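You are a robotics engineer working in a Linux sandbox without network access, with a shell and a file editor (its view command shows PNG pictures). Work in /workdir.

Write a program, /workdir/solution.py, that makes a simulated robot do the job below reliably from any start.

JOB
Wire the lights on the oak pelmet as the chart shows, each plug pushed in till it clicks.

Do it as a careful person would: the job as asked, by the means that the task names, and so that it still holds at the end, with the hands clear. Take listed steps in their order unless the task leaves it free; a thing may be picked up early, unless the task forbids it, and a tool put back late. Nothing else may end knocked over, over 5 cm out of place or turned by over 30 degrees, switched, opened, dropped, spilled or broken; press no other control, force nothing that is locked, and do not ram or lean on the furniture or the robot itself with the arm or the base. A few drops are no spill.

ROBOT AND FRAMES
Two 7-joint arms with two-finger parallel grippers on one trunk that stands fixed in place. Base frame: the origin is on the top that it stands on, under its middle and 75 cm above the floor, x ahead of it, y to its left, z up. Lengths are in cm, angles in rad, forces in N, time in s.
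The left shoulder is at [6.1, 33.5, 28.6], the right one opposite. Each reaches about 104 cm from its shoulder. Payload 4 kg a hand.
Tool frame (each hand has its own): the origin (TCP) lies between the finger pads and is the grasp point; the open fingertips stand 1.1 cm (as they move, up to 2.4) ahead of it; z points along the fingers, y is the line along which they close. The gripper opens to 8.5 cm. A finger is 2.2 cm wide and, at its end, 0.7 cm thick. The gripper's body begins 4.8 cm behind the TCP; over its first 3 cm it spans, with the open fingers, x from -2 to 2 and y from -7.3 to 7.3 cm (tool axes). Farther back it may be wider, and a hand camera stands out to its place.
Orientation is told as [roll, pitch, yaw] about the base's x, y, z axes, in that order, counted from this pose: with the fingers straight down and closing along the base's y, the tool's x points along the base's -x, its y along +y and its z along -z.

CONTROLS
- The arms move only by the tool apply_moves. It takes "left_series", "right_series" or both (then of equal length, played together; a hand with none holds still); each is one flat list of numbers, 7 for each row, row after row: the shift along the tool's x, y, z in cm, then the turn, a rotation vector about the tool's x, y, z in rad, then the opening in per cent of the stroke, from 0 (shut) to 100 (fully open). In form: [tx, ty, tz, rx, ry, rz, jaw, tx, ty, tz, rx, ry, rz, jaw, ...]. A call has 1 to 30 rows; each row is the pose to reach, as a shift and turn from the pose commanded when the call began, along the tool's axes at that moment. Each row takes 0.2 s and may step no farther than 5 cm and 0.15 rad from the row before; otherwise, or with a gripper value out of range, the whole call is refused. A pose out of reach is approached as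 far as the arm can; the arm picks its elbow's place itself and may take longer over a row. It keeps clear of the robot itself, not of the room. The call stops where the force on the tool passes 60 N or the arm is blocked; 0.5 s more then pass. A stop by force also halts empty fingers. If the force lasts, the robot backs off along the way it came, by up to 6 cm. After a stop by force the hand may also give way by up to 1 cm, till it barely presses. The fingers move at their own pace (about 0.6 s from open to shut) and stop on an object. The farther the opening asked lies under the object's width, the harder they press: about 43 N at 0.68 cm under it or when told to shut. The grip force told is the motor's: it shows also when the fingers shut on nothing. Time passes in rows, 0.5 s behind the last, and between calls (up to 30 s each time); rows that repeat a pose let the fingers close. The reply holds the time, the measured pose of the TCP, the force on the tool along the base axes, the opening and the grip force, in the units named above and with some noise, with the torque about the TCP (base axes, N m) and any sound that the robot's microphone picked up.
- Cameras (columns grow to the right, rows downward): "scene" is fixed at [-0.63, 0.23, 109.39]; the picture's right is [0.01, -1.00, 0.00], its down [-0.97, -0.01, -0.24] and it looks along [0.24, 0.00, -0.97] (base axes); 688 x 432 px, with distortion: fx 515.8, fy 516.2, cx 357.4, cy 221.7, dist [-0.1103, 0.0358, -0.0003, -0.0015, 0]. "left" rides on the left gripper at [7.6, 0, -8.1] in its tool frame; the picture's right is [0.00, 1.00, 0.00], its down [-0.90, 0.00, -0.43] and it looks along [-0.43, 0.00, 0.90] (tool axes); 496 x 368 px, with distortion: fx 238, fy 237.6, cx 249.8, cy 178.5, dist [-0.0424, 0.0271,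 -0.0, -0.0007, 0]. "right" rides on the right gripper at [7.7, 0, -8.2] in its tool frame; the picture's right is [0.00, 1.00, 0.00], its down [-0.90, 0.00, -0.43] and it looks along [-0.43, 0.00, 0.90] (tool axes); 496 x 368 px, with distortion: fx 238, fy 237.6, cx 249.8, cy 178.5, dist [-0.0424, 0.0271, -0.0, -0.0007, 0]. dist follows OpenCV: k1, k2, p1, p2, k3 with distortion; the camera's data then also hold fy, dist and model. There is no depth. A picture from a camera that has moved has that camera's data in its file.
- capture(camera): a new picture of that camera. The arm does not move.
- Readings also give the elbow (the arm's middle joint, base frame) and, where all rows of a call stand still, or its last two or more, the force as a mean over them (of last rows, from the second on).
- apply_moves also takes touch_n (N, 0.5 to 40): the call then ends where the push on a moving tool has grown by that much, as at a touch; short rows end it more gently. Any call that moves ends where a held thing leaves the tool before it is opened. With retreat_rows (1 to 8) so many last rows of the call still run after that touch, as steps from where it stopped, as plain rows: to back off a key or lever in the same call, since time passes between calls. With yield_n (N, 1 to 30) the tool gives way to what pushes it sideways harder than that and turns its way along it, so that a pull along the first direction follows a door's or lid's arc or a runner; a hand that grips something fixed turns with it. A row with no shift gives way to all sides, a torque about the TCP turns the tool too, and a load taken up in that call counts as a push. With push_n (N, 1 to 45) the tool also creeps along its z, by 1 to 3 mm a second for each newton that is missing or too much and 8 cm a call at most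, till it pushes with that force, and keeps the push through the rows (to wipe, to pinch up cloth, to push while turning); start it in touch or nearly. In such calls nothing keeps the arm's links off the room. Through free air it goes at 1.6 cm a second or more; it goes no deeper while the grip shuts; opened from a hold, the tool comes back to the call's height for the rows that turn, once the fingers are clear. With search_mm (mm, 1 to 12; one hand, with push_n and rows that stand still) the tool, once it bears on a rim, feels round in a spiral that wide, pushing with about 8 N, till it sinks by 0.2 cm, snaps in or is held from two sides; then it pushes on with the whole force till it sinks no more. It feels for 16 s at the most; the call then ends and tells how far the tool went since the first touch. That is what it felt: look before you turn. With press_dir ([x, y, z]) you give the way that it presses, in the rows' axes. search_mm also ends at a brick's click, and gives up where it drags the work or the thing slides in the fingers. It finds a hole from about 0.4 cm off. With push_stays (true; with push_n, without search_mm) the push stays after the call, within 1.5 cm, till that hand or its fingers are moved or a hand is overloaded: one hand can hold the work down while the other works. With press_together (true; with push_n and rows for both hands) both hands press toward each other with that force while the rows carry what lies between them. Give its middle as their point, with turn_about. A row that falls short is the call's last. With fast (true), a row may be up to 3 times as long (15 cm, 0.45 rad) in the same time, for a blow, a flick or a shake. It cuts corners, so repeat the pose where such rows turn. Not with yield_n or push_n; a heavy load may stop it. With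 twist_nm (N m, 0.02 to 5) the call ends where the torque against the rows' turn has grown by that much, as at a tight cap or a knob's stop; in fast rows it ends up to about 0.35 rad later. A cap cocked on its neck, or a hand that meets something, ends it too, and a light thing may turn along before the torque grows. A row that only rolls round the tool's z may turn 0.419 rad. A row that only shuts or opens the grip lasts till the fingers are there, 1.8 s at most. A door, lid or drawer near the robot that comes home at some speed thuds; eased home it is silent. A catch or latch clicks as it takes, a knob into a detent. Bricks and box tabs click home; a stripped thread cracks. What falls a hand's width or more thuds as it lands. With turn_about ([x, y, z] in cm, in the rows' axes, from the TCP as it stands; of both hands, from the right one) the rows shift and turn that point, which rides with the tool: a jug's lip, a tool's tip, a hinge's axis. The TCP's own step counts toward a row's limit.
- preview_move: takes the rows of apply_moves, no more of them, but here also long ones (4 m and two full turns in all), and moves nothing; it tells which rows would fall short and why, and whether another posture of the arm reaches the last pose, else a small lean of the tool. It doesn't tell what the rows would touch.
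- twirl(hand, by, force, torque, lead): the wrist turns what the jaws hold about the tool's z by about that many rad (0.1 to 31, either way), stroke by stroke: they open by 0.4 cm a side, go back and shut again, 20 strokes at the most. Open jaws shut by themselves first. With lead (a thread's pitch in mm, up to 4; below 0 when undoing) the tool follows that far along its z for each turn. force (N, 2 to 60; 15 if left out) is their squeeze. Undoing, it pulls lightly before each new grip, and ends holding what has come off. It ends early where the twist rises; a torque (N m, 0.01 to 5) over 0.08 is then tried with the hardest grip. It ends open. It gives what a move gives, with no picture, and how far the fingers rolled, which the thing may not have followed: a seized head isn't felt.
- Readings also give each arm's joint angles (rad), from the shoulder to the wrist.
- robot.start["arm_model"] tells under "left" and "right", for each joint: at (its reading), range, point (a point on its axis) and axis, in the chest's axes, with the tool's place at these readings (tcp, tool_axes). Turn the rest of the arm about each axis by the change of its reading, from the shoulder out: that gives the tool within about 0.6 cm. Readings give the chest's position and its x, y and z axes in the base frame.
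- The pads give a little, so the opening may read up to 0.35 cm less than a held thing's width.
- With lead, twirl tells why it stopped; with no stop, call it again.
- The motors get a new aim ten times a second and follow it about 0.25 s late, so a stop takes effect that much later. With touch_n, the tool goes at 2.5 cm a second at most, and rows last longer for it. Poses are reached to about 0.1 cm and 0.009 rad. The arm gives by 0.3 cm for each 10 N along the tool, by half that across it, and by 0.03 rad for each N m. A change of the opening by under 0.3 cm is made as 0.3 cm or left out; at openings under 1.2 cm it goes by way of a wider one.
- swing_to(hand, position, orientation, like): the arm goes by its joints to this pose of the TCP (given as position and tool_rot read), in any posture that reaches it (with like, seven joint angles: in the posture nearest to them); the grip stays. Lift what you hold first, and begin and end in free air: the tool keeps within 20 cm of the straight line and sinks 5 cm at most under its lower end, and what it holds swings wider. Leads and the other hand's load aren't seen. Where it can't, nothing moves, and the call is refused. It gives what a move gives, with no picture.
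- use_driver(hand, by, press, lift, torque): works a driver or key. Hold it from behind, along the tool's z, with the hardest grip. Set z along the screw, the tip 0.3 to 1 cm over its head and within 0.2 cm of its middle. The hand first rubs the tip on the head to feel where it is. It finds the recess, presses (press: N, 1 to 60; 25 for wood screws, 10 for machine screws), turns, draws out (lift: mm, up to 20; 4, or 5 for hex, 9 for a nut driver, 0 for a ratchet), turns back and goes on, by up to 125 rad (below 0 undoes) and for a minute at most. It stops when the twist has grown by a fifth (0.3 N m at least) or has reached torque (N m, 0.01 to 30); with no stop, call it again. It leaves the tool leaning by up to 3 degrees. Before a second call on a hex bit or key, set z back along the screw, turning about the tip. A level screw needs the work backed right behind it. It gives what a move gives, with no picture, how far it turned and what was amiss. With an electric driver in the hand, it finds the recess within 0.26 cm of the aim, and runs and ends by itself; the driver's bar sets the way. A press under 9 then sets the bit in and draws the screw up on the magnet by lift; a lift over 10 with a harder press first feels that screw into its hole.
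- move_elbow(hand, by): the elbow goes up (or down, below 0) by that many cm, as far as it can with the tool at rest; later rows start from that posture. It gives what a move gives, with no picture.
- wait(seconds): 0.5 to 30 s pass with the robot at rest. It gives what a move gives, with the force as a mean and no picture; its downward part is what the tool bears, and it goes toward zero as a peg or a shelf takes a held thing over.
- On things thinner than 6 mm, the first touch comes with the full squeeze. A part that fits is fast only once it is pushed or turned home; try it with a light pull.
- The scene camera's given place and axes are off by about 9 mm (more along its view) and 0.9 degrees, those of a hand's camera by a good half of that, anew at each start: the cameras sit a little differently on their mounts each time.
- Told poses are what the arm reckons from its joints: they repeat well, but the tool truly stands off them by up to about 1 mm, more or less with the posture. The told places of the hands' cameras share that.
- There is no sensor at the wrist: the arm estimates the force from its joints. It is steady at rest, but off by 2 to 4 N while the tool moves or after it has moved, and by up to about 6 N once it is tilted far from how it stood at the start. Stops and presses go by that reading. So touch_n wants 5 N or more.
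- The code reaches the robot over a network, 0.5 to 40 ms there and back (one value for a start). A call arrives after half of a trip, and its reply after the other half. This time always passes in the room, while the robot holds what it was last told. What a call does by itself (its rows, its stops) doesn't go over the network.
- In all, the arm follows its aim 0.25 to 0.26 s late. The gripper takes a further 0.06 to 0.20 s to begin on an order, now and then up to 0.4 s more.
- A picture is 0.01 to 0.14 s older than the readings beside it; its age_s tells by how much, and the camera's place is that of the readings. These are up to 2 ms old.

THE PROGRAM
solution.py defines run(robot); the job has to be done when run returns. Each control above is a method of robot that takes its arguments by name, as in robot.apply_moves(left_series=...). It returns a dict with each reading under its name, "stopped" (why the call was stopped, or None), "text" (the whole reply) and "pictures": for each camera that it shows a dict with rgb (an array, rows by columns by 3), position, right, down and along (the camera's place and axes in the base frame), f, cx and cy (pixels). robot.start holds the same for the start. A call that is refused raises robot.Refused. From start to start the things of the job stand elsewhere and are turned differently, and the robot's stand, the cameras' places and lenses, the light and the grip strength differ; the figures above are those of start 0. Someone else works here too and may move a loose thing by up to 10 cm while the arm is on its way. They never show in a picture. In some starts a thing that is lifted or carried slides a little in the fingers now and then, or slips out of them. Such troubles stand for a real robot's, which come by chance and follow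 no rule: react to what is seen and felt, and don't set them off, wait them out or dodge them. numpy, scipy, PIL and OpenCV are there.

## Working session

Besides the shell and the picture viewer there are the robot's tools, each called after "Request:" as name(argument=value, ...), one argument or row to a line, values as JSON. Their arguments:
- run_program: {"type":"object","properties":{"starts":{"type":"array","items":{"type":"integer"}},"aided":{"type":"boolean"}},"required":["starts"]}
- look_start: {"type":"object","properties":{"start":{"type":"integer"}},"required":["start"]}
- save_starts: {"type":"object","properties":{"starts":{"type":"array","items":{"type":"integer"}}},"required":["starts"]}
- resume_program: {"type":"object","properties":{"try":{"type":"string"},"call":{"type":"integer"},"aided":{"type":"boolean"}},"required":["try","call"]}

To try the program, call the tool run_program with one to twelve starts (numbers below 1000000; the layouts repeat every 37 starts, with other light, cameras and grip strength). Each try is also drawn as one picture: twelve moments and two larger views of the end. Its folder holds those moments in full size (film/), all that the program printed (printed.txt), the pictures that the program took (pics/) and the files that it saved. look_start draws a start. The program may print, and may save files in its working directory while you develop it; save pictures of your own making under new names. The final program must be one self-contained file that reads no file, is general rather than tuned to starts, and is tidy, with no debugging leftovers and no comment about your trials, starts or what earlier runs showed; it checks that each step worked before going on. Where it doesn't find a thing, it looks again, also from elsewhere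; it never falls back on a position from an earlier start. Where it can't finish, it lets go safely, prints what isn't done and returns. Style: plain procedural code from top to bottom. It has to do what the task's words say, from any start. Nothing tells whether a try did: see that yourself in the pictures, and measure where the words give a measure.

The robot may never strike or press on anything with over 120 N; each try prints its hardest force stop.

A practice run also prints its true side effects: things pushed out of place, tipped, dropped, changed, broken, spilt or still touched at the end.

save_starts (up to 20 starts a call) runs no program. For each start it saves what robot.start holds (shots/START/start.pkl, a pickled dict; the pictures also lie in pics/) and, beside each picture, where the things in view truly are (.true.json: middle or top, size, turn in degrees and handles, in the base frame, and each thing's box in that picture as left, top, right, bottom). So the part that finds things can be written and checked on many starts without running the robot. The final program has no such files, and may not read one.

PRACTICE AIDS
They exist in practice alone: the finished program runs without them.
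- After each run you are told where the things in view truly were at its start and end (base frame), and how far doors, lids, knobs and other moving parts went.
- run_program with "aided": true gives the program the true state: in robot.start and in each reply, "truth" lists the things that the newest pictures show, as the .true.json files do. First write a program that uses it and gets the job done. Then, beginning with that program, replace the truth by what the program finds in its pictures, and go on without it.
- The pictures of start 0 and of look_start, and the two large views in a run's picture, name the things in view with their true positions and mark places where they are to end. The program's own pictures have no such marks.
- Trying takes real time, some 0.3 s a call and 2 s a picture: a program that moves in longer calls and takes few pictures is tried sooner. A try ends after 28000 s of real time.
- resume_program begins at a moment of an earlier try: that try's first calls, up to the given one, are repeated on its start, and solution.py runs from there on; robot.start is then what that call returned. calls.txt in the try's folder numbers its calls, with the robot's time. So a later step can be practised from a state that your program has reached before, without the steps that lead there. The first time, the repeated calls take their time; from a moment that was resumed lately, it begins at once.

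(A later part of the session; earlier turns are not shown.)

```bash
cd /workdir; cat src/a_base.py src/b_see.py
```

```text
"""Wire the pelmet lights as the chart shows. Lengths in cm, angles in rad, base frame."""
import itertools

import cv2
import numpy as np
from scipy import ndimage
from scipy.optimize import least_squares
from scipy.spatial.transform import Rotation

# The pelmet, in its own frame: x from the sockets' face, y to the left of the splitter's middle.
SOCKET_Y = {"DIMMER IN": 28.3, "DIMMER OUT": 24.7, "LAMP 1": 11.5, "SPLITTER IN": 5.1,
            "SPLITTER 1": 1.7, "SPLITTER 2": -1.7, "SPLITTER 3": -5.1, "LAMP 2": -11.5,
            "LAMP 3": -33.5}
SUPPLY_Y = 36.5
WORK_EDGE_Y = -40.0   # past the pelmet's right end, other things stand on the bench
SOCKET_Z = 3.1
BOX_TOP_Z = 4.6
BOXES = [(38.5, 11.0, 5.0), (26.5, 7.4, 4.7), (0.0, 13.4, 4.0),      # middle, width, depth
         (11.5, 3.2, 6.0), (-11.5, 3.2, 6.0), (-33.5, 3.2, 6.0)]

# The chart: the sockets of each lead, left end first. The black lead is fixed to the supply.
CHART = {"black": ["DIMMER IN"], "red": ["LAMP 1", "SPLITTER 1"], "white": ["DIMMER OUT", "SPLITTER IN"],
         "yellow": ["SPLITTER 2", "LAMP 2"], "blue": ["SPLITTER 3", "LAMP 3"]}
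LEAD_LENGTH = {"black": 29, "red": 26, "white": 36, "yellow": 26, "blue": 40}   # between the ends' middles
LOOP_DEPTH = {"black": 15.5, "red": 12.5, "white": 13.5, "yellow": 12.5, "blue": 12.5}   # once plugged in

# A plug lies with its axis this high; from its middle, the body ends at 1.35 and the pin at 2.3.
PLUG_Z = 0.65
SEATED_X = -1.35

# An overexposed picture clips above this level; the bench's wood has about these ratios of red, green and blue.
BURNT_OUT = 250
WOOD_HUE = [1.33, 1.19, 1.0]

# How long to keep trying.
MAX_STEPS = 45
MAX_SETBACKS = 10   # steps with one lead that plug nothing in

# The robot.
SIDE = {"left": 1, "right": -1}
OTHER = {"left": "right", "right": "left"}
STROKE = 8.5
SHOULDER = np.array([6.1, 33.5, 28.6])   # the left one
UPPER_ARM, FOREARM, WRIST_BEHIND_TCP = 42.0, 31.4, 31.0
TIPS_AHEAD_OF_TCP = 2.35
MAX_WRIST_BEND = 1.95
ELBOW_OUT = [-0.4, 0.45, -0.7, 1.7, 0.2, 1.3, 2.7]   # joint angles, alike for the mirrored arms


# ---------------------------------------------------------------- moving

def tool_axes(pitch, yaw, roll=0.0):
    return Rotation.from_euler("xyz", [roll, pitch, yaw]).as_matrix() @ np.diag([-1.0, 1.0, -1.0])


def heading(yaw):
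    return np.array([np.cos(yaw), np.sin(yaw)])


def wrap(angle):
    return (angle + np.pi) % (2 * np.pi) - np.pi


def reading(job, hand, name):
    return np.array(job["reply"][f"{hand}_{name}"], float)


def adopt_measured_pose(job, hand):
    """Take the measured pose as the commanded one; the yaw keeps count of whole turns."""
    arm = job[hand]
    roll, pitch, yaw = reading(job, hand, "tool_rot")
    yaw = arm["pose"][4] + wrap(yaw - arm["pose"][4])
    arm["pose"] = np.array([*reading(job, hand, "position"), pitch, yaw, roll])


def move(job, hand, position=None, pitch=None, yaw=None, gap=None, step=4.0, hold=0, **options):
    """Go straight to a pose (what is left out stays). Tells whether the hand got there."""
    arm = job[hand]
    goal = arm["pose"].copy()
    goal[5] = 0.0
    for index, value in ((slice(0, 3), position), (3, pitch), (4, yaw)):
        if value is not None:
            goal[index] = value
    if gap is not None:
        arm["gap"] = gap
    way = goal - arm["pose"]
    count = int(max(np.linalg.norm(way[:3]) / step, np.abs(way[3:]).sum() / 0.14)) + 1
    poses = [arm["pose"] + way * min(i / count, 1.0) for i in range(1, count + hold + 1)]
    for first in range(0, len(poses), 20):
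        axes = tool_axes(*arm["pose"][3:])
        rows = []
        for pose in poses[first:first + 20]:
            turn = Rotation.from_matrix(axes.T @ tool_axes(*pose[3:])).as_rotvec()
            rows += [*(axes.T @ (pose[:3] - arm["pose"][:3])), *turn, 100 * arm["gap"] / STROKE]
        try:
            reply = job["robot"].apply_moves(**{f"{hand}_series": [float(v) for v in rows]}, **options)
        except job["robot"].Refused:
            print("REFUSED")  # DBG
            return False
        job["reply"] = reply
        job["heard"] += str(reply.get("heard") or "")
        arm["pose"] = pose
        if reply["stopped"] or "out of reach" in reply["text"]:
            adopt_measured_pose(job, hand)
            if reply["stopped"] or np.linalg.norm(arm["pose"][:3] - pose[:3]) > 0.5:
                return False
    return True


def shift(job, hand, by, **options):
    return move(job, hand, job[hand]["pose"][:3] + by, **options)


def strain(hand, position, pitch, yaw):
    """How awkward a pose is for the arm: 0 where it is easy, infinite where it is out of reach."""
    along = tool_axes(pitch, yaw)[:, 2]
    wrist = position - WRIST_BEHIND_TCP * along - SHOULDER * [1, SIDE[hand], 1]
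    stretch, bearing = np.linalg.norm(wrist), np.arctan2(wrist[1], wrist[0])
    twist = SIDE[hand] * (yaw - bearing)
    across_trunk = SIDE[hand] * wrist[1] < -30 and wrist[0] < 0.24 * abs(wrist[1])
    if across_trunk or not (25.5 < stretch < 69 and -0.55 < twist < 5.0):
        return np.inf
    slope = np.arcsin(wrist[2] / stretch) + np.arccos(
        (UPPER_ARM ** 2 + stretch ** 2 - FOREARM ** 2) / (2 * UPPER_ARM * stretch))
    elbow = UPPER_ARM * np.array([*(np.cos(slope) * heading(bearing)), np.sin(slope)])
    if (wrist - elbow) @ along < FOREARM * np.cos(MAX_WRIST_BEND):
        return np.inf
    upright = max(0.0, slope - 1.35)   # an upright upper arm lets joints 1 and 3 wind up
    return max(0.0, -twist) + max(0.0, stretch - 55) / 20 + 20 * upright


def set_posture(job, hand):
    """Swing an empty hand, high over its own side, into the arm's posture that strain() reckons with."""
    try:
        job["reply"] = job["robot"].swing_to(hand=hand, position=[38.0, 24.0 * SIDE[hand], 24.0],
                                             orientation=[0.0, 0.2, 0.0], like=ELBOW_OUT)
    except job["robot"].Refused:
        return False
    job[hand]["pose"][4] = 0.0
    adopt_measured_pose(job, hand)
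    return not job["reply"]["stopped"]


def rise(job, hand):
    """Lift an empty hand clear of the pelmet, and unwind the arm if it has left its posture."""
    x, y, z = job[hand]["pose"][:3]
    if z < 11:
        move(job, hand, [x, y, 11])
    adopt_measured_pose(job, hand)
    joints = reading(job, hand, "joint angles")
    if joints[1] < 0.1 or not -2.0 < joints[2] < 0.0:
        move(job, hand, [x, y, 20])
        move(job, hand, [38, 24 * SIDE[hand], 24], 0.2, 0.0)
        set_posture(job, hand)
        print("swing")  # DBG


def go_to_lookout(job, hand, y, x=-2.0, z=19.5):
    """Bring an empty hand to where its camera overlooks the bench at this place along the pelmet."""
    rise(job, hand)
    job[hand]["parked"] = False
    return move(job, hand, [*(job["pelmet"] + [x, y]), z], 0.5, 0.0, gap=STROKE, hold=1)


def park(job, hand):
    """Take an empty hand up and out to its own side."""
    side = SIDE[hand]
    if not job[hand]["parked"]:
        if side * job[hand]["pose"][1] < 12 or job[hand]["pose"][0] < 30:
            go_to_lookout(job, hand, side * 26)
        job[hand]["parked"] = move(job, hand, [30, side * 58, 20], 0.1, side * 0.8)


def call_in(job, hand):
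    """Make room for this hand and bring it out of its parking place."""
    park(job, OTHER[hand])
    if job[hand]["parked"]:
        go_to_lookout(job, hand, SIDE[hand] * 26)
    rise(job, hand)
    job["active"], job["pelmet"] = hand, job[hand].get("pelmet", job["pelmet"])


# ---------------------------------------------------------------- pictures

def look(job, hand):
    """A picture from a hand's camera, with the camera's and the tool's told poses."""
    picture = job["robot"].capture(camera=hand)["pictures"][hand]
    u, _, v = np.linalg.svd(np.array([picture["right"], picture["down"], picture["along"]]).T)
    roll, pitch, yaw = reading(job, hand, "tool_rot")
    return {"hand": hand, "rgb": np.asarray(picture["rgb"]), "dist": np.array(picture["dist"], float),
            "lens": np.array([[picture["f"], 0, picture["cx"]], [0, picture["fy"], picture["cy"]], [0, 0, 1]]),
            "position": np.array(picture["position"], float), "axes": u @ v, "mount": job[hand]["mount"],
            "tcp": reading(job, hand, "position"), "tool": tool_axes(pitch, yaw, roll)}


def camera_pose(view):
    """The told pose corrected by how the camera sits on its mount (a shift and a turn)."""
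    mount = view["mount"]
    return view["position"] + view["axes"] @ mount[:3], view["axes"] @ cv2.Rodrigues(mount[3:].copy())[0]


def project(view, points):
    position, axes = camera_pose(view)
    local = (np.asarray(points, float) - position) @ axes
    x, y = np.moveaxis(np.clip(local[..., :2] / np.maximum(local[..., 2:], 0.1), -2, 2), -1, 0)
    k1, k2, p1, p2, k3 = view["dist"]
    r2 = x * x + y * y
    radial = 1 + r2 * (k1 + r2 * (k2 + r2 * k3))
    lens = view["lens"]
    return np.stack([lens[0, 0] * (x * radial + 2 * p1 * x * y + p2 * (r2 + 2 * x * x)) + lens[0, 2],
                     lens[1, 1] * (y * radial + 2 * p2 * x * y + p1 * (r2 + 2 * y * y)) + lens[1, 2]], -1)


def bearings(view, pixels):
    """Unit vectors, in the camera's axes, of the rays through these pixels."""
    flat = cv2.undistortPoints(np.asarray(pixels, float).reshape(-1, 1, 2), view["lens"], view["dist"])[:, 0]
    rays = np.c_[flat, np.ones(len(flat))]
    return rays / np.linalg.norm(rays, axis=1, keepdims=True)


def behind_gripper(view, points, margin=0.4):
    """Which points the wide open gripper hides from the camera."""
    eye = (camera_pose(view)[0] - view["tcp"]) @ view["tool"]
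    rays = (points - view["tcp"]) @ view["tool"] - eye
    hidden = np.zeros(points.shape[:-1], bool)
    for face in (1.2, 0.0, -1.2):
        crossing = eye + rays * ((face - eye[0]) / np.minimum(rays[..., :1], -1e-6))
        y, z = np.abs(crossing[..., 1]), crossing[..., 2]
        finger = (z < 1.1 + margin) & (y > 4.2 - margin) & (y < 5.3 + margin + 0.6 * (1.1 - z))
        hidden |= finger | (z < margin - 2.8)
    return hidden


def sample(view, points):
    """The picture's colours at a grid of points, and which of them it shows."""
    pixels = project(view, points).astype(np.float32)
    height, width = view["rgb"].shape[:2]
    inside = np.all((pixels > 1) & (pixels < [width - 2, height - 2]), axis=-1)
    colours = cv2.remap(view["rgb"].astype(np.float32), pixels, None, cv2.INTER_LINEAR)
    return colours, inside


def level_grid(corner, size, z, scale):
    """Points of a level rectangle: rows run along x and columns along y, so many to the cm."""
    rows, columns = np.mgrid[:int(size[0] * scale), :int(size[1] * scale)]
    return np.dstack([corner[0] + rows / scale, corner[1] + columns / scale, np.full(rows.shape, z)])


def tones(colours):
    """Brightness, redness and blueness on a log scale."""
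    red, green, blue = np.moveaxis(np.log(colours + 12.0), -1, 0)
    return np.dstack([(red + green + blue) / 3, red - green, blue - green])


# ---------------------------------------------------------------- finding the pelmet

def match_pelmet(views):
    """Where the row of grey, black and white boxes stands out best from the wood, and how well."""
    scale, corner = 4, np.array([15.0, -80.0])
    grid = level_grid(corner, (45, 160), BOX_TOP_Z, scale)
    greyness, weight = np.zeros(grid.shape[:2], np.float32), np.zeros(grid.shape[:2], np.float32)
    for view in views:
        colours, seen = sample(view, grid)
        seen &= ~behind_gripper(view, grid, 1.0)
        tone = tones(colours)
        warmth = tone[..., 1] - tone[..., 2]
        greyness += seen * np.clip((np.median(warmth[seen]) - warmth) / 0.3, 0, 1)
        weight += seen
    greyness /= np.maximum(weight, 1)
    x, y, _ = np.moveaxis(level_grid((-3, -46), (10, 92), 0, scale), -1, 0)
    boxes, around = np.zeros(x.shape, bool), np.zeros(x.shape, bool)
    for middle, width, depth in BOXES:
        boxes |= (abs(y - middle) < width / 2) & (x > -0.3) & (x < depth)
        around |= (abs(y - middle) < width / 2 + 3) & (x < depth + 1)
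    means = []
    for part in (boxes, around & ~boxes):
        total, count = (cv2.matchTemplate(image.astype(np.float32), part.astype(np.float32), cv2.TM_CCORR)
                        for image in (greyness, weight > 0))
        means.append(total / np.maximum(count, 0.6 * part.sum()))
    score = means[0] - means[1]
    best = np.unravel_index(np.argmax(score), score.shape)
    return corner + np.array(best) / scale + [3, 46], score[best]


def find_pelmet(job):
    views = []
    for x, y in ((34, 17), (39, 28), (31, 14)):
        for hand, side in SIDE.items():
            move(job, hand, [x, side * y, 21], 0.2, 0.0, gap=STROKE)
            views.append(look(job, hand))
        job["pelmet"], score = match_pelmet(views)
        if score > 0.3:
            return True
    return False


def socket_place(job, socket):
    return np.array([*(job["pelmet"] + [0, SOCKET_Y[socket]]), SOCKET_Z])


def find_hole(view, guess, leeway):
    """The pixel of the dark hole that lies within the leeway of a point on the sockets' face."""
    scale, half = 25, int(25 * (leeway + 0.6))
    down, along = np.mgrid[-half:half + 1, -half:half + 1] / scale
    colours, seen = sample(view, guess + np.dstack([0 * down, along, down]))
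    brightness = tones(colours)[..., 0]
    spot = cv2.GaussianBlur(brightness, (0, 0), 7) - cv2.GaussianBlur(brightness, (0, 0), 4)
    i, j = np.unravel_index(np.argmax(np.where(np.maximum(abs(down), abs(along)) <= leeway, spot, -1)), spot.shape)
    patch = spot[i - 1:i + 2, j - 1:j + 2]
    if not seen.all() or spot[i, j] < max(0.035, patch.max()):
        return None
    i, j = (n + (a - c) / (2 * (a - 2 * b + c)) for n, (a, b, c) in ((i, patch[:, 1]), (j, patch[1])))
    return project(view, guess + np.array([0, j - half, i - half]) / scale)


def match_features(views):
    """For each pair of views, the bearings of the features that both show."""
    sift, found, pairs = cv2.SIFT_create(1500, contrastThreshold=0.02), [], []
    for view in views:
        grey = cv2.resize(cv2.cvtColor(view["rgb"], cv2.COLOR_RGB2GRAY), None, fx=2, fy=2,
                          interpolation=cv2.INTER_CUBIC)
        keys, descriptors = sift.detectAndCompute(grey, None)
        rays = bearings(view, [np.array(key.pt) / 2 - 0.375 for key in keys])
        position, axes = camera_pose(view)
        free = ~behind_gripper(view, position + 20 * rays @ axes.T, 1.0)
        found.append((rays[free], descriptors[free]))
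    for i in range(len(views)):
        for j in range(i):
            matches = cv2.BFMatcher().knnMatch(found[i][1], found[j][1], k=2)
            good = [(a.queryIdx, a.trainIdx) for a, b in matches if a.distance < 0.65 * b.distance]
            if len(good) > 3:
                first, second = np.array(good).T
                pairs.append((i, j, found[i][0][first], found[j][0][second]))
    return pairs


def ray_misses(views, pairs):
    """By how many pixels the rays of matched features fail to meet."""
    poses, misses = [camera_pose(view) for view in views], []
    for i, j, first, second in pairs:
        a, b, base = first @ poses[i][1].T, second @ poses[j][1].T, poses[j][0] - poses[i][0]
        spread = np.sqrt(np.sum(np.cross(a, base) ** 2 + np.cross(b, base) ** 2, axis=1))
        misses.append(views[i]["lens"][0, 0] * (np.cross(a, b) @ base) / spread)
    return np.concatenate(misses)


def fit_mount(job, hand, views):
    """Fit a camera's mount and the pelmet's place to several views; tells how many holes agree."""
    mount, pairs, holes = job[hand]["mount"], match_features(views), []

    def misfit(values):
        mount[:], job["pelmet"] = values[:6], values[6:]
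        parts = [ray_misses(views, pairs), mount / [1, 1, 2, 0.02, 0.02, 0.02]]
        parts += [2 * (project(view, socket_place(job, socket)) - pixel) for view, socket, pixel in holes]
        return np.concatenate(parts)

    def solve(noise):
        result = least_squares(misfit, np.r_[mount, job["pelmet"]], loss="cauchy", f_scale=noise,
                               x_scale=[1, 1, 1, 0.05, 0.05, 0.05, 1, 1], max_nfev=30)
        return misfit(result.x)

    for noise in (3.0, 1.0, 0.4):
        solve(noise)
    job["pelmet"] = vote_on_holes(job, views)
    for view in views:
        for socket in SOCKET_Y:
            place = socket_place(job, socket)
            ray = place - camera_pose(view)[0]
            if ray[0] > 0.33 * np.linalg.norm(ray) and not behind_gripper(view, place):
                pixel = find_hole(view, place, 0.4)
                if pixel is not None:
                    holes.append((view, socket, pixel))
    solve(2.0)
    misses = solve(0.6)[-2 * len(holes):].reshape(-1, 2) if holes else np.zeros((0, 2))
    return int(np.sum(np.linalg.norm(misses, axis=1) < 2.0))


def vote_on_holes(job, views):
    """The place of the pelmet, near the present guess, at which the most views see dark holes."""
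    scale, votes = 12, 0.0
    grid = level_grid(job["pelmet"] - 2, (4, 4), SOCKET_Z, scale)
    for view in views:
        for y in SOCKET_Y.values():
            points = grid + [0, y, 0]
            colours, seen = sample(view, points)
            brightness = tones(colours)[..., 0]
            middle = cv2.GaussianBlur(brightness, (0, 0), 1.2)
            rim = cv2.morphologyEx(middle, cv2.MORPH_CLOSE, np.ones((11, 11)))
            if seen.all():
                votes = votes + np.minimum(rim - middle, 0.4) * ~behind_gripper(view, points)
    return grid[np.unravel_index(np.argmax(votes), grid.shape[:2])][:2]


def calibrate(job, hand):
    """Look at the sockets from several poses to learn how the camera sits on its mount."""
    call_in(job, hand)
    views = []
    for middle in ((21, 6, 14) if hand == "left" else (-8, 4, -16)):
        for x, y, z, pitch, yaw in ((-2.5, 0, 16, 0.0, 0.0), (-3.5, -2, 9, 0.05, 0.4),
                                    (-3.5, 2, 9, 0.05, -0.4), (-1.0, 0, 11, 0.35, 0.0)):
            position = np.array([*(job["pelmet"] + [x, middle + y]), z])
            if strain(hand, position, pitch, yaw) < np.inf and move(job, hand, position, pitch, yaw, gap=STROKE):
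                views.append(look(job, hand))
        if len(views) >= 6 and fit_mount(job, hand, views) >= 10:
            job[hand]["pelmet"] = job["pelmet"].copy()   # each arm reckons places a little differently
            return True
    return False


# ---------------------------------------------------------------- finding the plugs

def ramp(values, low, high):
    return np.clip((values - low) / (high - low), 0, 1)


def colour_shares(colours, seen, scale):
    """For each lead's colour, how much each point of a top view has it (0 to 1)."""
    wood = np.median(colours[seen], axis=0)
    colours = np.where(seen[..., None], colours, wood)
    around = cv2.medianBlur(colours.astype(np.uint8), int(3 * scale) * 2 + 1).astype(float)
    wood = np.where(wood > BURNT_OUT, np.maximum(wood, wood[2] * np.array(WOOD_HUE)), wood)
    light, red, blue = np.moveaxis(tones(colours) - tones(wood), -1, 0)
    contrast = (tones(colours) - tones(around))[..., 0]
    glare = (colours - around)[..., 2] / np.maximum(255 - around[..., 2], 12)   # blue burns out last
    shares = {"red": ramp(red, 0.12, 0.5), "yellow": ramp(-blue, 0.15, 0.45) * ramp(-red, -0.3, -0.2),
              "blue": ramp(np.minimum(blue + (colours[..., 2] > BURNT_OUT), -1.5 * red), 0.27, 0.5)}
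    plain = ramp(blue - red, 0.04, 0.15) * ramp(-abs(red + 0.12), -0.22, -0.12)
    shares["white"] = plain * np.maximum(ramp(contrast, 0.0, 0.22), ramp(glare, 0.3, 0.8))
    beside_blue = cv2.dilate(shares["blue"], np.ones((scale // 2 * 2 - 1,) * 2))
    dark = np.maximum(ramp(-contrast, 0.2, 0.42), ramp(-light, 0.2, 0.35) * ramp(blue - red, 0.2, 0.28))
    shares["black"] = plain * dark * (1 - beside_blue)
    return {colour: (share * seen).astype(np.float32) for colour, share in shares.items()}


def top_view(job, views, corner, size, scale, z=PLUG_Z):
    """The colour shares over a level rectangle, each point from the views that are nearest to it."""
    grid = level_grid(corner, size, z, scale)
    edge = job["pelmet"][0] - (0.3 if z < SOCKET_Z else 0.0)   # the board juts out under the sockets
    shares, total = {colour: 0.0 for colour in CHART}, np.zeros(grid.shape[:2], np.float32)
    for view in views:
        colours, seen = sample(view, grid)
        eye = camera_pose(view)[0]
        seen &= ~behind_gripper(view, grid) & (grid[..., 0] < edge)
        if seen.sum() < 20 * scale ** 2:
            continue
        steepness = (eye[2] - z) / np.linalg.norm(grid - eye, axis=2)
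        weight = (seen * np.maximum(steepness, 0.5) ** 60).astype(np.float32)
        for colour, share in colour_shares(colours, seen, scale).items():
            shares[colour] = shares[colour] + weight * share
        total += weight
    return {"shares": {colour: share / np.maximum(total, 1e-30) for colour, share in shares.items()},
            "seen": total > 0, "points": grid[..., :2], "scale": scale}


def along_across(points, centre, yaw):
    """Points in a plug's own axes: toward its pin, and to its left."""
    return (points - centre) @ heading(yaw), (points - centre) @ heading(yaw + np.pi / 2)


def plug_template(yaw, scale):
    """Weights that sum a plug's colour on its body, boot and cable and take it off all round."""
    half = int(3.7 * scale)
    u, v = along_across(np.dstack(np.mgrid[-half:half + 1, -half:half + 1]) / scale, 0.0, yaw)

    def patch(first, last, inner, outer):
        cover = np.clip(np.minimum(u - first, last - u) * scale + 0.5, 0, 1)
        cover *= np.clip((outer - abs(v)) * scale + 0.5, 0, 1) - np.clip((inner - abs(v)) * scale + 0.5, 0, 1)
        return cover / cover.sum()

    weights = (0.8 * patch(-1.3, 1.35, -1, 0.68) + 0.12 * patch(-2.2, -1.3, -1, 0.3)
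               + 0.15 * patch(-3.4, -2.2, -1, 0.4) - 0.6 * patch(-1.3, 1.35, 0.75, 1.35)
               - 0.15 * patch(1.45, 2.2, 0.25, 1.0) - 0.25 * patch(2.4, 3.4, -1, 0.5)
               - 0.15 * patch(-2.2, -1.45, 0.5, 1.0))
    return weights.astype(np.float32)


def find_plugs(top, colour, count, allowed, turns=48):
    """Up to so many plugs of a colour, the surest first, with their middles where it is allowed."""
    if count == 0:
        return []
    share, yaws = top["shares"][colour], np.arange(turns) * 2 * np.pi / turns
    best, best_turn = np.full(share.shape, -1.0, np.float32), np.zeros(share.shape, int)
    for turn, yaw in enumerate(yaws):
        score = cv2.filter2D(share, -1, plug_template(yaw, top["scale"]), borderType=cv2.BORDER_CONSTANT)
        best_turn[score > best] = turn
        best = np.maximum(best, score)
    best[~allowed] = -1
    plugs = []
    while len(plugs) < count and best.max() > 0.5:
        peak = np.unravel_index(np.argmax(best), best.shape)
        centre, yaw = top["points"][peak], wrap(yaws[best_turn[peak]])
        plugs.append({"colour": colour, "centre": centre, "yaw": yaw, "score": float(best[peak])})
        u, v = along_across(top["points"], centre, yaw)
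        best[(abs(u + 0.5) < 2.9) & (abs(v) < 1.2)] = -1
    return plugs


def survey(job, x):
    """Look over the bench with both hands; gives the top view and the loose plugs."""
    hand, views = job["active"], []
    call_in(job, hand)
    for hand, y in ((hand, 0), (hand, SIDE[hand] * 26), (OTHER[hand], -SIDE[hand] * 26)):
        go_to_lookout(job, hand, y, x)
        views.append(look(job, hand))
    top = top_view(job, views, job["pelmet"] + [-32, -43], (32, 88), 8)
    x, y = np.moveaxis(top["points"] - job["pelmet"], -1, 0)
    loose = []
    for colour, sockets in CHART.items():
        allowed = top["seen"] & (y > WORK_EDGE_Y) & (x < -1.2)
        if colour == "black":
            allowed &= np.hypot(x, y - SUPPLY_Y) < LEAD_LENGTH[colour]
        for socket in job["plugged"].intersection(sockets):
            allowed &= (x < -5) | (abs(y - SOCKET_Y[socket]) > 2.5)
        loose += find_plugs(top, colour, len(empty_sockets(job, colour)), allowed)
    return top, loose


def empty_sockets(job, colour):
    return [socket for socket in CHART[colour] if socket not in job["plugged"]]


def trace_lead(top, colour, start, yaw, length):
    """Follow a lead over the top view in steps of 1 cm; gives place, yaw and colour share at each."""
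    share = cv2.GaussianBlur(top["shares"][colour], (0, 0), 0.15 * top["scale"])
    paths = [(0.0, [(start + aside * heading(yaw + np.pi / 2), yaw, 0.0)]) for aside in np.arange(-2, 2.1, 0.25)]
    for _ in range(length):
        longer = []
        for score, path in paths:
            for turn in np.arange(-0.6, 0.61, 0.15):
                yaw = path[-1][1] + turn
                place = path[-1][0] + heading(yaw)
                pixel = np.clip(np.rint((place - top["points"][0, 0]) * top["scale"]), 0, np.array(share.shape) - 1)
                value = share[tuple(pixel.astype(int))]
                longer.append((score + value - 0.5 * turn ** 2, path + [(place, yaw, value)]))
        paths = sorted(longer, key=lambda entry: -entry[0])[:150]
    return paths[0][1]
```

```bash
cd /workdir; cat src/c_plan.py
```

```text
# ---------------------------------------------------------------- choosing the next step
# A step takes a plug with a grip along a route of poses (middle, yaw, lift, tilt), then into a socket or down.

def side_of(socket):
    """1 for the socket of a lead's left end, -1 for that of its right end."""
    return -1 if any(socket == sockets[-1] for sockets in CHART.values()) else 1


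def fixed_end(job, colour):
    """Where a lead that has just one loose plug leaves the pelmet; None if both are loose."""
    ends = [SOCKET_Y[socket] for socket in job["plugged"].intersection(CHART[colour])]
    ends += [SUPPLY_Y] * (colour == "black")
    return job["pelmet"] + [0, ends[0]] if ends else None


def distance_to_line(points, start, end):
    way = end - start
    part = np.clip(np.sum((points - start) * way, axis=-1) / (np.sum(way * way, axis=-1) + 1e-9), 0, 1)
    return np.linalg.norm(points - start - part[..., None] * way, axis=-1)


def beside_sockets(job, sockets, points, room):
    """Which places have less than this room beside the raised end of a lead in one of these sockets."""
    x, y = np.moveaxis(points - job["pelmet"], -1, 0)
    return (x > -9.5) & np.any([abs(y - SOCKET_Y[socket]) < room for socket in sockets], axis=0)


def within_loop(job, colour, points):
    """Which places a lead is going to enclose or come close to, once it is plugged in."""
    x, y = np.moveaxis(points - job["pelmet"], -1, 0)
    ends = [SOCKET_Y[socket] for socket in CHART[colour]] + [SUPPLY_Y]
    beside = np.maximum(abs(y - (ends[0] + ends[1]) / 2) - abs(ends[0] - ends[1]) / 2 + 3, 0)
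    loop = np.hypot(beside, np.maximum(3 - x - LOOP_DEPTH[colour], 0)) < 5.6
    return loop | beside_sockets(job, CHART[colour], points, 4.2)


def clutter(top, loose, plug):
    """What hinders a grip: how much of the plug is covered, of the fingers' room taken by leads, and by plugs."""
    u, v = along_across(top["points"], plug["centre"], plug["yaw"])
    foreign = sum(share for colour, share in top["shares"].items() if colour != plug["colour"])
    fingers = (abs(u + 0.45) < 1.35) & (abs(v) > 0.7) & (abs(v) < 2.3)
    covered = foreign[(abs(u + 0.1) < 1.2) & (abs(v) < 0.45)].mean()
    leads = (foreign + top["shares"][plug["colour"]] * (abs(v) > 1.25))[fingers].mean()
    bodies = np.zeros(u.shape, bool)
    for other in loose:
        if other is not plug:
            u, v = along_across(top["points"], other["centre"], other["yaw"])
            bodies |= (abs(u) < 1.5) & (abs(v) < 0.7) | (abs(u) < 2.3) & (abs(v) < 0.3)
    return covered, leads, bodies[fingers].mean()


def past_crossing(top, plug, colour):
    """If the plug lies in the bend of this other lead and on top of it: where its cable runs on. Else None."""
    centre, yaw = plug["centre"], plug["yaw"]
    path = [(centre + ahead * heading(yaw), yaw + np.pi, 1.0) for ahead in (1, 0, -1, -2)]
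    path += trace_lead(top, plug["colour"], centre - 2 * heading(yaw), yaw + np.pi, 14)
    lead = top["shares"][colour] > 0.2
    points, pieces = top["points"][lead], cv2.connectedComponents(lead.astype(np.uint8))[1][lead]
    u, v = np.stack([along_across(points, place, way) for place, way, _ in path[:-4]], axis=1)
    beside = (abs(u) < 0.7) & (abs(abs(v) - 1.2) < 0.4)
    left, right = (pieces[np.any(beside & (side * v > 0), axis=0)] for side in (1, -1))
    if min(len(left), len(right)) < 0.15 * top["scale"] ** 2 or set(left) & set(right):
        return None   # a lead that is crossed from above shows on both sides, in separate pieces
    bend = cv2.convexHull(points[np.isin(pieces, np.r_[left, right])].astype(np.float32))
    inside = cv2.pointPolygonTest(bend, centre.tolist(), True) > -1.5
    return path[np.flatnonzero(beside.any(axis=1))[-1] + 4][0] if inside else None


def misses_at(job, plug):
    """The hands that have failed on this plug where it lies now."""
    return [hand for colour, centre, hand in job["misses"]
            if colour == plug["colour"] and np.linalg.norm(centre - plug["centre"]) < 2]


def hindrance(job, top, loose, plug):
    """How hard the plug is to take: 0 where it lies free, 20 or more where the fingers can't get at it."""
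    covered, leads, bodies = clutter(top, loose, plug)
    cramped = beside_sockets(job, job["plugged"], plug["centre"], 3.2)
    enclosed = any(within_loop(job, colour, plug["centre"]) for colour in CHART if not empty_sockets(job, colour))
    knuckles = plug["centre"][1] - job["pelmet"][1] - abs(heading(plug["yaw"])) @ [4.3, 1.5]
    return (200 * max(covered - 0.04, 0) + 20 * leads + 300 * bodies + 25 * cramped + 3 * enclosed
            + 12 * max(WORK_EDGE_Y - knuckles, 0) + 9 * len(misses_at(job, plug)))


def crowding(job, top, colour):
    """How much of other leads, or of what wasn't seen, lies round each point of the top view."""
    foreign = sum(share for other, share in top["shares"].items() if other != colour) + ~top["seen"]
    return cv2.blur(foreign.astype(np.float32), (5 * top["scale"] + 1,) * 2)


def tcp_for(grip, centre, yaw, lift, tilt=0.0):
    """Where the TCP is when the gripped plug has this middle, yaw and nose-down tilt and is lifted so high."""
    tips = np.array([-grip["back"], 0.0, grip["clearance"] + 1.1 * np.sin(grip["pitch"]) - PLUG_Z])
    offset = tips - TIPS_AHEAD_OF_TCP * tool_axes(grip["pitch"], grip["flip"])[:, 2]
    return [*centre, PLUG_Z + lift] + Rotation.from_euler("yz", [tilt, yaw]).apply(offset)


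def tool_pose(grip, centre, yaw, lift, tilt=0.0):
    """The tool's position, pitch and yaw for this pose of the gripped plug."""
    return tcp_for(grip, centre, yaw, lift, tilt), grip["pitch"] + tilt * np.cos(grip["flip"]), yaw + grip["flip"]


def choose_grip(job, plug, route, flips=(0.0,), hands=tuple(SIDE), max_pitch=0.5):
    """The easiest way for a hand to take the plug and bring it along a route; None if there is none."""
    best, skews = None, (0.0,) if "overhang" in plug else (0.0, 0.12, -0.12, 0.25, -0.25)
    for skew, pitch, flip, hand in itertools.product(skews, np.arange(0.0, max_pitch, 0.075), flips, hands):
        grip = {"hand": hand, "flip": flip, "pitch": pitch, "skew": skew, "clearance": 0.2, "gaps": (1.14, 1.6),
                "back": plug.get("overhang", 0.6 + pitch if flip == 0 else 0.0)}
        cost = 3 * pitch + 4 * abs(skew) + 0.3 * abs(flip) + 2 * misses_at(job, plug).count(hand)
        start, turn = plug["centre"], plug["yaw"] + skew
        poses = [(start, turn, 0.0, 0.0), (start, turn, 5.5, 0.0), *route,
                 ((start + route[0][0]) / 2, (turn + route[0][1]) / 2, *route[0][2:])]
        for pose in poses:
            if cost < (best["cost"] if best else np.inf):
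                cost += 2 * strain(hand, *tool_pose(grip, *pose)) / len(poses)
        if cost < (best["cost"] if best else np.inf):
            best = dict(grip, cost=cost)
    return best


def route_to(job, socket):
    return [(socket_place(job, socket)[:2] - [5.5, 0], 0.0, 5.5, 0.0)]


def route_over(job, socket, length, mate, depth, tilt):
    """A route that lifts a whole lead off the bench and lays it out toward a socket; and where its tail lands."""
    side, end = side_of(socket), route_to(job, socket)[0][0]
    start, run = np.array([max(end[0] - 5, 28), mate[1]]), np.array([depth, side * (length - 13)])
    route = [(start, 0.0, length + 3, tilt), (end - run, 0.8 * side, length + 3, tilt),
             (end - 0.93 * run, 0.8 * side, length - 1, tilt), (end - 0.27 * run, 0.8 * side, 0.54 * length, tilt / 2)]
    return route + route_to(job, socket), end - run - [2.3, 3.4 * side]


def lies_free(job, top, colour, path, tail):
    """Whether no other lead touches this one's path, and no loose one lies where its tail would be dragged."""
    scale = top["scale"]
    pixels = np.rint((np.r_[path, [tail]] - top["points"][0, 0]) * scale).astype(np.int32)[:, ::-1].copy()
    line, swept = np.zeros((2, *top["seen"].shape), np.uint8)
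    cv2.polylines(line, [pixels[:-1]], False, 1, 2 * scale)
    cv2.fillConvexPoly(swept, cv2.convexHull(pixels), 1)
    return all(np.sum((share > 0.5) * (line | swept if empty_sockets(job, other) else line)) < 0.2 * scale ** 2
               for other, share in top["shares"].items() if other != colour)


def lie_of_lead(top, loose, plug):
    """The path of a loose lead from this plug, its other end, and its sockets, first the one that this end suits."""
    colour, centre, yaw = plug["colour"], plug["centre"], plug["yaw"]
    trace = trace_lead(top, colour, centre - 2 * heading(yaw), yaw + np.pi, LEAD_LENGTH[colour] - 2)
    path = [centre] + [place for place, _, _ in trace]
    mate = next((other["centre"] for other in loose if other["colour"] == colour and other is not plug), path[-1])
    return path, mate, CHART[colour] if along_across(mate, centre, yaw)[1] < 0 else CHART[colour][::-1]


def tail_cost(job, top, loose, colour, tail, socket):
    """How hard it would be to take a plug from this place to its socket."""
    grip = choose_grip(job, {"colour": colour, "centre": tail, "yaw": 1.25 * side_of(socket)}, route_to(job, socket))
    crowded = crowding(job, top, colour)[np.linalg.norm(top["points"] - tail, axis=-1) < 1.5].mean()
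    plugs = sum(max(6 - np.linalg.norm(other["centre"] - tail), 0) for other in loose if other["colour"] != colour)
    return ((grip["cost"] if grip else 10) + 40 * crowded + 3 * plugs + 20 * (abs(tail[1] - job["pelmet"][1]) > 36)
            + 10 * beside_sockets(job, job["plugged"], tail + [2, 0], 5.0))


def plan_first_end(job, top, loose, plug):
    """Take a loose lead by this plug to the socket that its bend suits.

    A lead that lies free is just drawn along. Any other is lifted clear first: that pulls it from under
    whatever lies on it and leaves it on top, so that no two leads hook.
    """
    colour, length = plug["colour"], LEAD_LENGTH[plug["colour"]]
    path, mate, (socket, last_socket) = lie_of_lead(top, loose, plug)
    ways = [(*route_over(job, socket, length, mate, depth, tilt), 4 + abs(tilt))
            for depth in (5.0, 8.5) for tilt in (-0.25, 0.0, 0.25, 0.5)]
    bend = socket_place(job, socket)[:2] - [11, 0]
    if side_of(socket) * (bend[1] - mate[1]) > 3:
        tail = bend + (mate - bend) * min(1.0, (length - 9.5) / np.linalg.norm(mate - bend))
        ways.append((route_to(job, socket), tail, 0 if lies_free(job, top, colour, path, tail) else 20))
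    steps = []
    for route, tail, cost in ways:
        grip = choose_grip(job, plug, route)
        if grip:
            cost += plug["hindrance"] + grip["cost"] + tail_cost(job, top, loose, colour, tail, last_socket)
            steps.append({"plug": plug, "grip": grip, "route": route, "socket": socket, "cost": cost})
    return steps


def plan_straight(job, plug, socket):
    """Take the plug straight to a socket, turning it the way that doesn't loop the lead."""
    outward = side_of(socket) * np.pi / 2
    plug["yaw"] = wrap(plug["yaw"] - outward) + outward
    grip = choose_grip(job, plug, route_to(job, socket))
    return grip and {"plug": plug, "grip": grip, "route": route_to(job, socket), "socket": socket}


def plan_aside(job, top, loose, plug, yaw, ruled_out=False):
    """Move the plug to a clear place nearby, one of the top view's whole centimetres, and lay it down with this yaw."""
    colour, scale, end = plug["colour"], top["scale"], fixed_end(job, plug["colour"])
    points = top["points"][::scale, ::scale]
    x, y = np.moveaxis(points - job["pelmet"], -1, 0)
    distance = np.linalg.norm(points - plug["centre"], axis=-1)
    crowded = crowding(job, top, colour)[::scale, ::scale]
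    under_shoulder = np.maximum(17 - np.linalg.norm(abs(points) - SHOULDER[:2], axis=-1), 0)   # hard to reach
    cost = 0.15 * distance + 25 * crowded + under_shoulder
    for back in (4, 8):   # where its cable is going to lie
        cost += 15 * ndimage.shift(crowded, back * heading(yaw), order=1)
    barred = (x > -6) | (y < -34) | (y > 41) | (points[..., 0] < 14) | (distance < 3)
    barred |= ruled_out | beside_sockets(job, job["plugged"], points + [1, 0], 4.5)
    if end is not None:
        barred |= side_of(empty_sockets(job, colour)[0]) * (points[..., 1] - end[1]) < 5
        overhang = plug.get("overhang", 3)
        barred |= np.linalg.norm(points - overhang * heading(yaw) - end, axis=-1) > LEAD_LENGTH[colour] - overhang - 3
    for other in loose:
        if other is not plug:
            cost += 3 * np.maximum(5 - np.linalg.norm(points - other["centre"], axis=-1), 0)
            cost += 3 * np.maximum(3.5 - distance_to_line(other["centre"], points, points - 10 * heading(yaw)), 0)
    for place in points[~barred][np.argsort(cost[~barred])[:120:3]]:
        grip = choose_grip(job, plug, [(place, yaw, 0.0, 0.0)], (0.0, np.pi, -np.pi), max_pitch=0.8)
        if grip:
            return {"plug": plug, "grip": grip, "route": [(place, yaw, 2.5, 0.0)], "socket": None}
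    return None


def plan_by_cable(job, top, loose, colour):
    """Draw a plug that is hidden or can't be gripped out into the open by its cable."""
    end, length = fixed_end(job, colour), LEAD_LENGTH[colour]
    plugs = [plug for plug in loose if plug["colour"] == colour]
    if end is not None:
        path = trace_lead(top, colour, end - [7.35, 0], np.pi, length - 10)
    elif plugs:
        start = plugs[0]["centre"] - 6 * heading(plugs[0]["yaw"])
        path = trace_lead(top, colour, start, plugs[0]["yaw"] + np.pi, length - 10)
    else:
        return None
    handles = [{"colour": colour, "centre": place, "yaw": yaw, "overhang": length - 6 - arc}
               for arc, (place, yaw, share) in enumerate(path) if share > 0.3 and 5 <= length - 6 - arc <= 13]
    costs = [hindrance(job, top, loose, handle) + 0.7 * handle["overhang"] for handle in handles]
    for index in np.argsort(costs)[:3]:
        handle = handles[index]
        outward = 0.0 if end is None else side_of(empty_sockets(job, colour)[0]) * 1.25
        handle["yaw"] = wrap(handle["yaw"] - outward) + outward
        handle["centre"] = handle["centre"] + handle["overhang"] * heading(handle["yaw"])
        step = plan_aside(job, top, loose, handle, handle["yaw"] if end is None else outward)
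        if step:
            return step
    return None


def plan_making_way(job, top, loose, plug, colour):
    """A step that keeps the plug from being shut in by this other lead or carried off on it; None if there is none."""
    shut_in = within_loop(job, colour, plug["centre"])
    if shut_in and fixed_end(job, plug["colour"]) is None:
        socket = lie_of_lead(top, loose, plug)[2][0]
        if SOCKET_Y[CHART[colour][-1]] < SOCKET_Y[socket] < SOCKET_Y[CHART[colour][0]]:
            return plan_straight(job, plug, socket)
    places, way, step = top["points"][::top["scale"], ::top["scale"]], heading(plug["yaw"]), None
    near_loop = np.any([within_loop(job, colour, places + by) for by in ([0, 0], [1.7, 0], [0, 1], [0, -1])], axis=0)
    anchor = past_crossing(top, plug, colour) if fixed_end(job, colour) is None else None
    if anchor is not None:
        lower = top["points"][top["shares"][colour] > 0.5][::5, None, None]
        touching = distance_to_line(lower, places - 4 * way, places + 2 * way) < 2.8
        touching |= distance_to_line(lower, places - 4 * way, anchor) < 1.0
        step = plan_aside(job, top, loose, plug, plug["yaw"], near_loop | touching.any(axis=0))
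    return step or (plan_aside(job, top, loose, plug, plug["yaw"], near_loop) if shut_in else None)


def plan_lead(job, top, loose, colour):
    """The next step toward wiring this lead, or None."""
    for plug in loose:
        movable = plug["colour"] != colour and plug["hindrance"] < 20 and job["setbacks"][plug["colour"]] < 3
        step = movable and plan_making_way(job, top, loose, plug, colour)
        if step:
            return step
    for limit in (20, np.inf):
        plugs, step = [plug for plug in loose if plug["colour"] == colour and plug["hindrance"] < limit], None
        if fixed_end(job, colour) is None:
            steps = [step for plug in plugs for step in plan_first_end(job, top, loose, plug)]
            step = min(steps, key=lambda step: step["cost"], default=None)
        elif plugs:
            step = plan_straight(job, plugs[0], empty_sockets(job, colour)[0])
        for plug in plugs:
            step = step or plan_aside(job, top, loose, plug, 0.0) or plan_aside(job, top, loose, plug, plug["yaw"])
        step = step or limit < np.inf and plan_by_cable(job, top, loose, colour)
        if step:
            return step
    return None


def choose_step(job, top, loose):
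    """The next step, or None. The leads take turns; one that is hard to get at waits for the others."""
    for plug in loose:
        plug["hindrance"] = hindrance(job, top, loose, plug)
    loose.sort(key=lambda plug: plug["hindrance"])
    turns = []
    for turn, colour in enumerate(CHART):
        if empty_sockets(job, colour) and job["setbacks"][colour] < MAX_SETBACKS:
            hard = min((plug["hindrance"] for plug in loose if plug["colour"] == colour), default=30) >= 20
            delay = 1.5 * hard + max(job["setbacks"][colour] - 2, 0) - 3 * (colour == job["lead"])
            turns.append((turn + delay, colour))
    for _, colour in sorted(turns):
        step = plan_lead(job, top, loose, colour)
        if step:
            job["lead"] = colour
            return step
    return None
```

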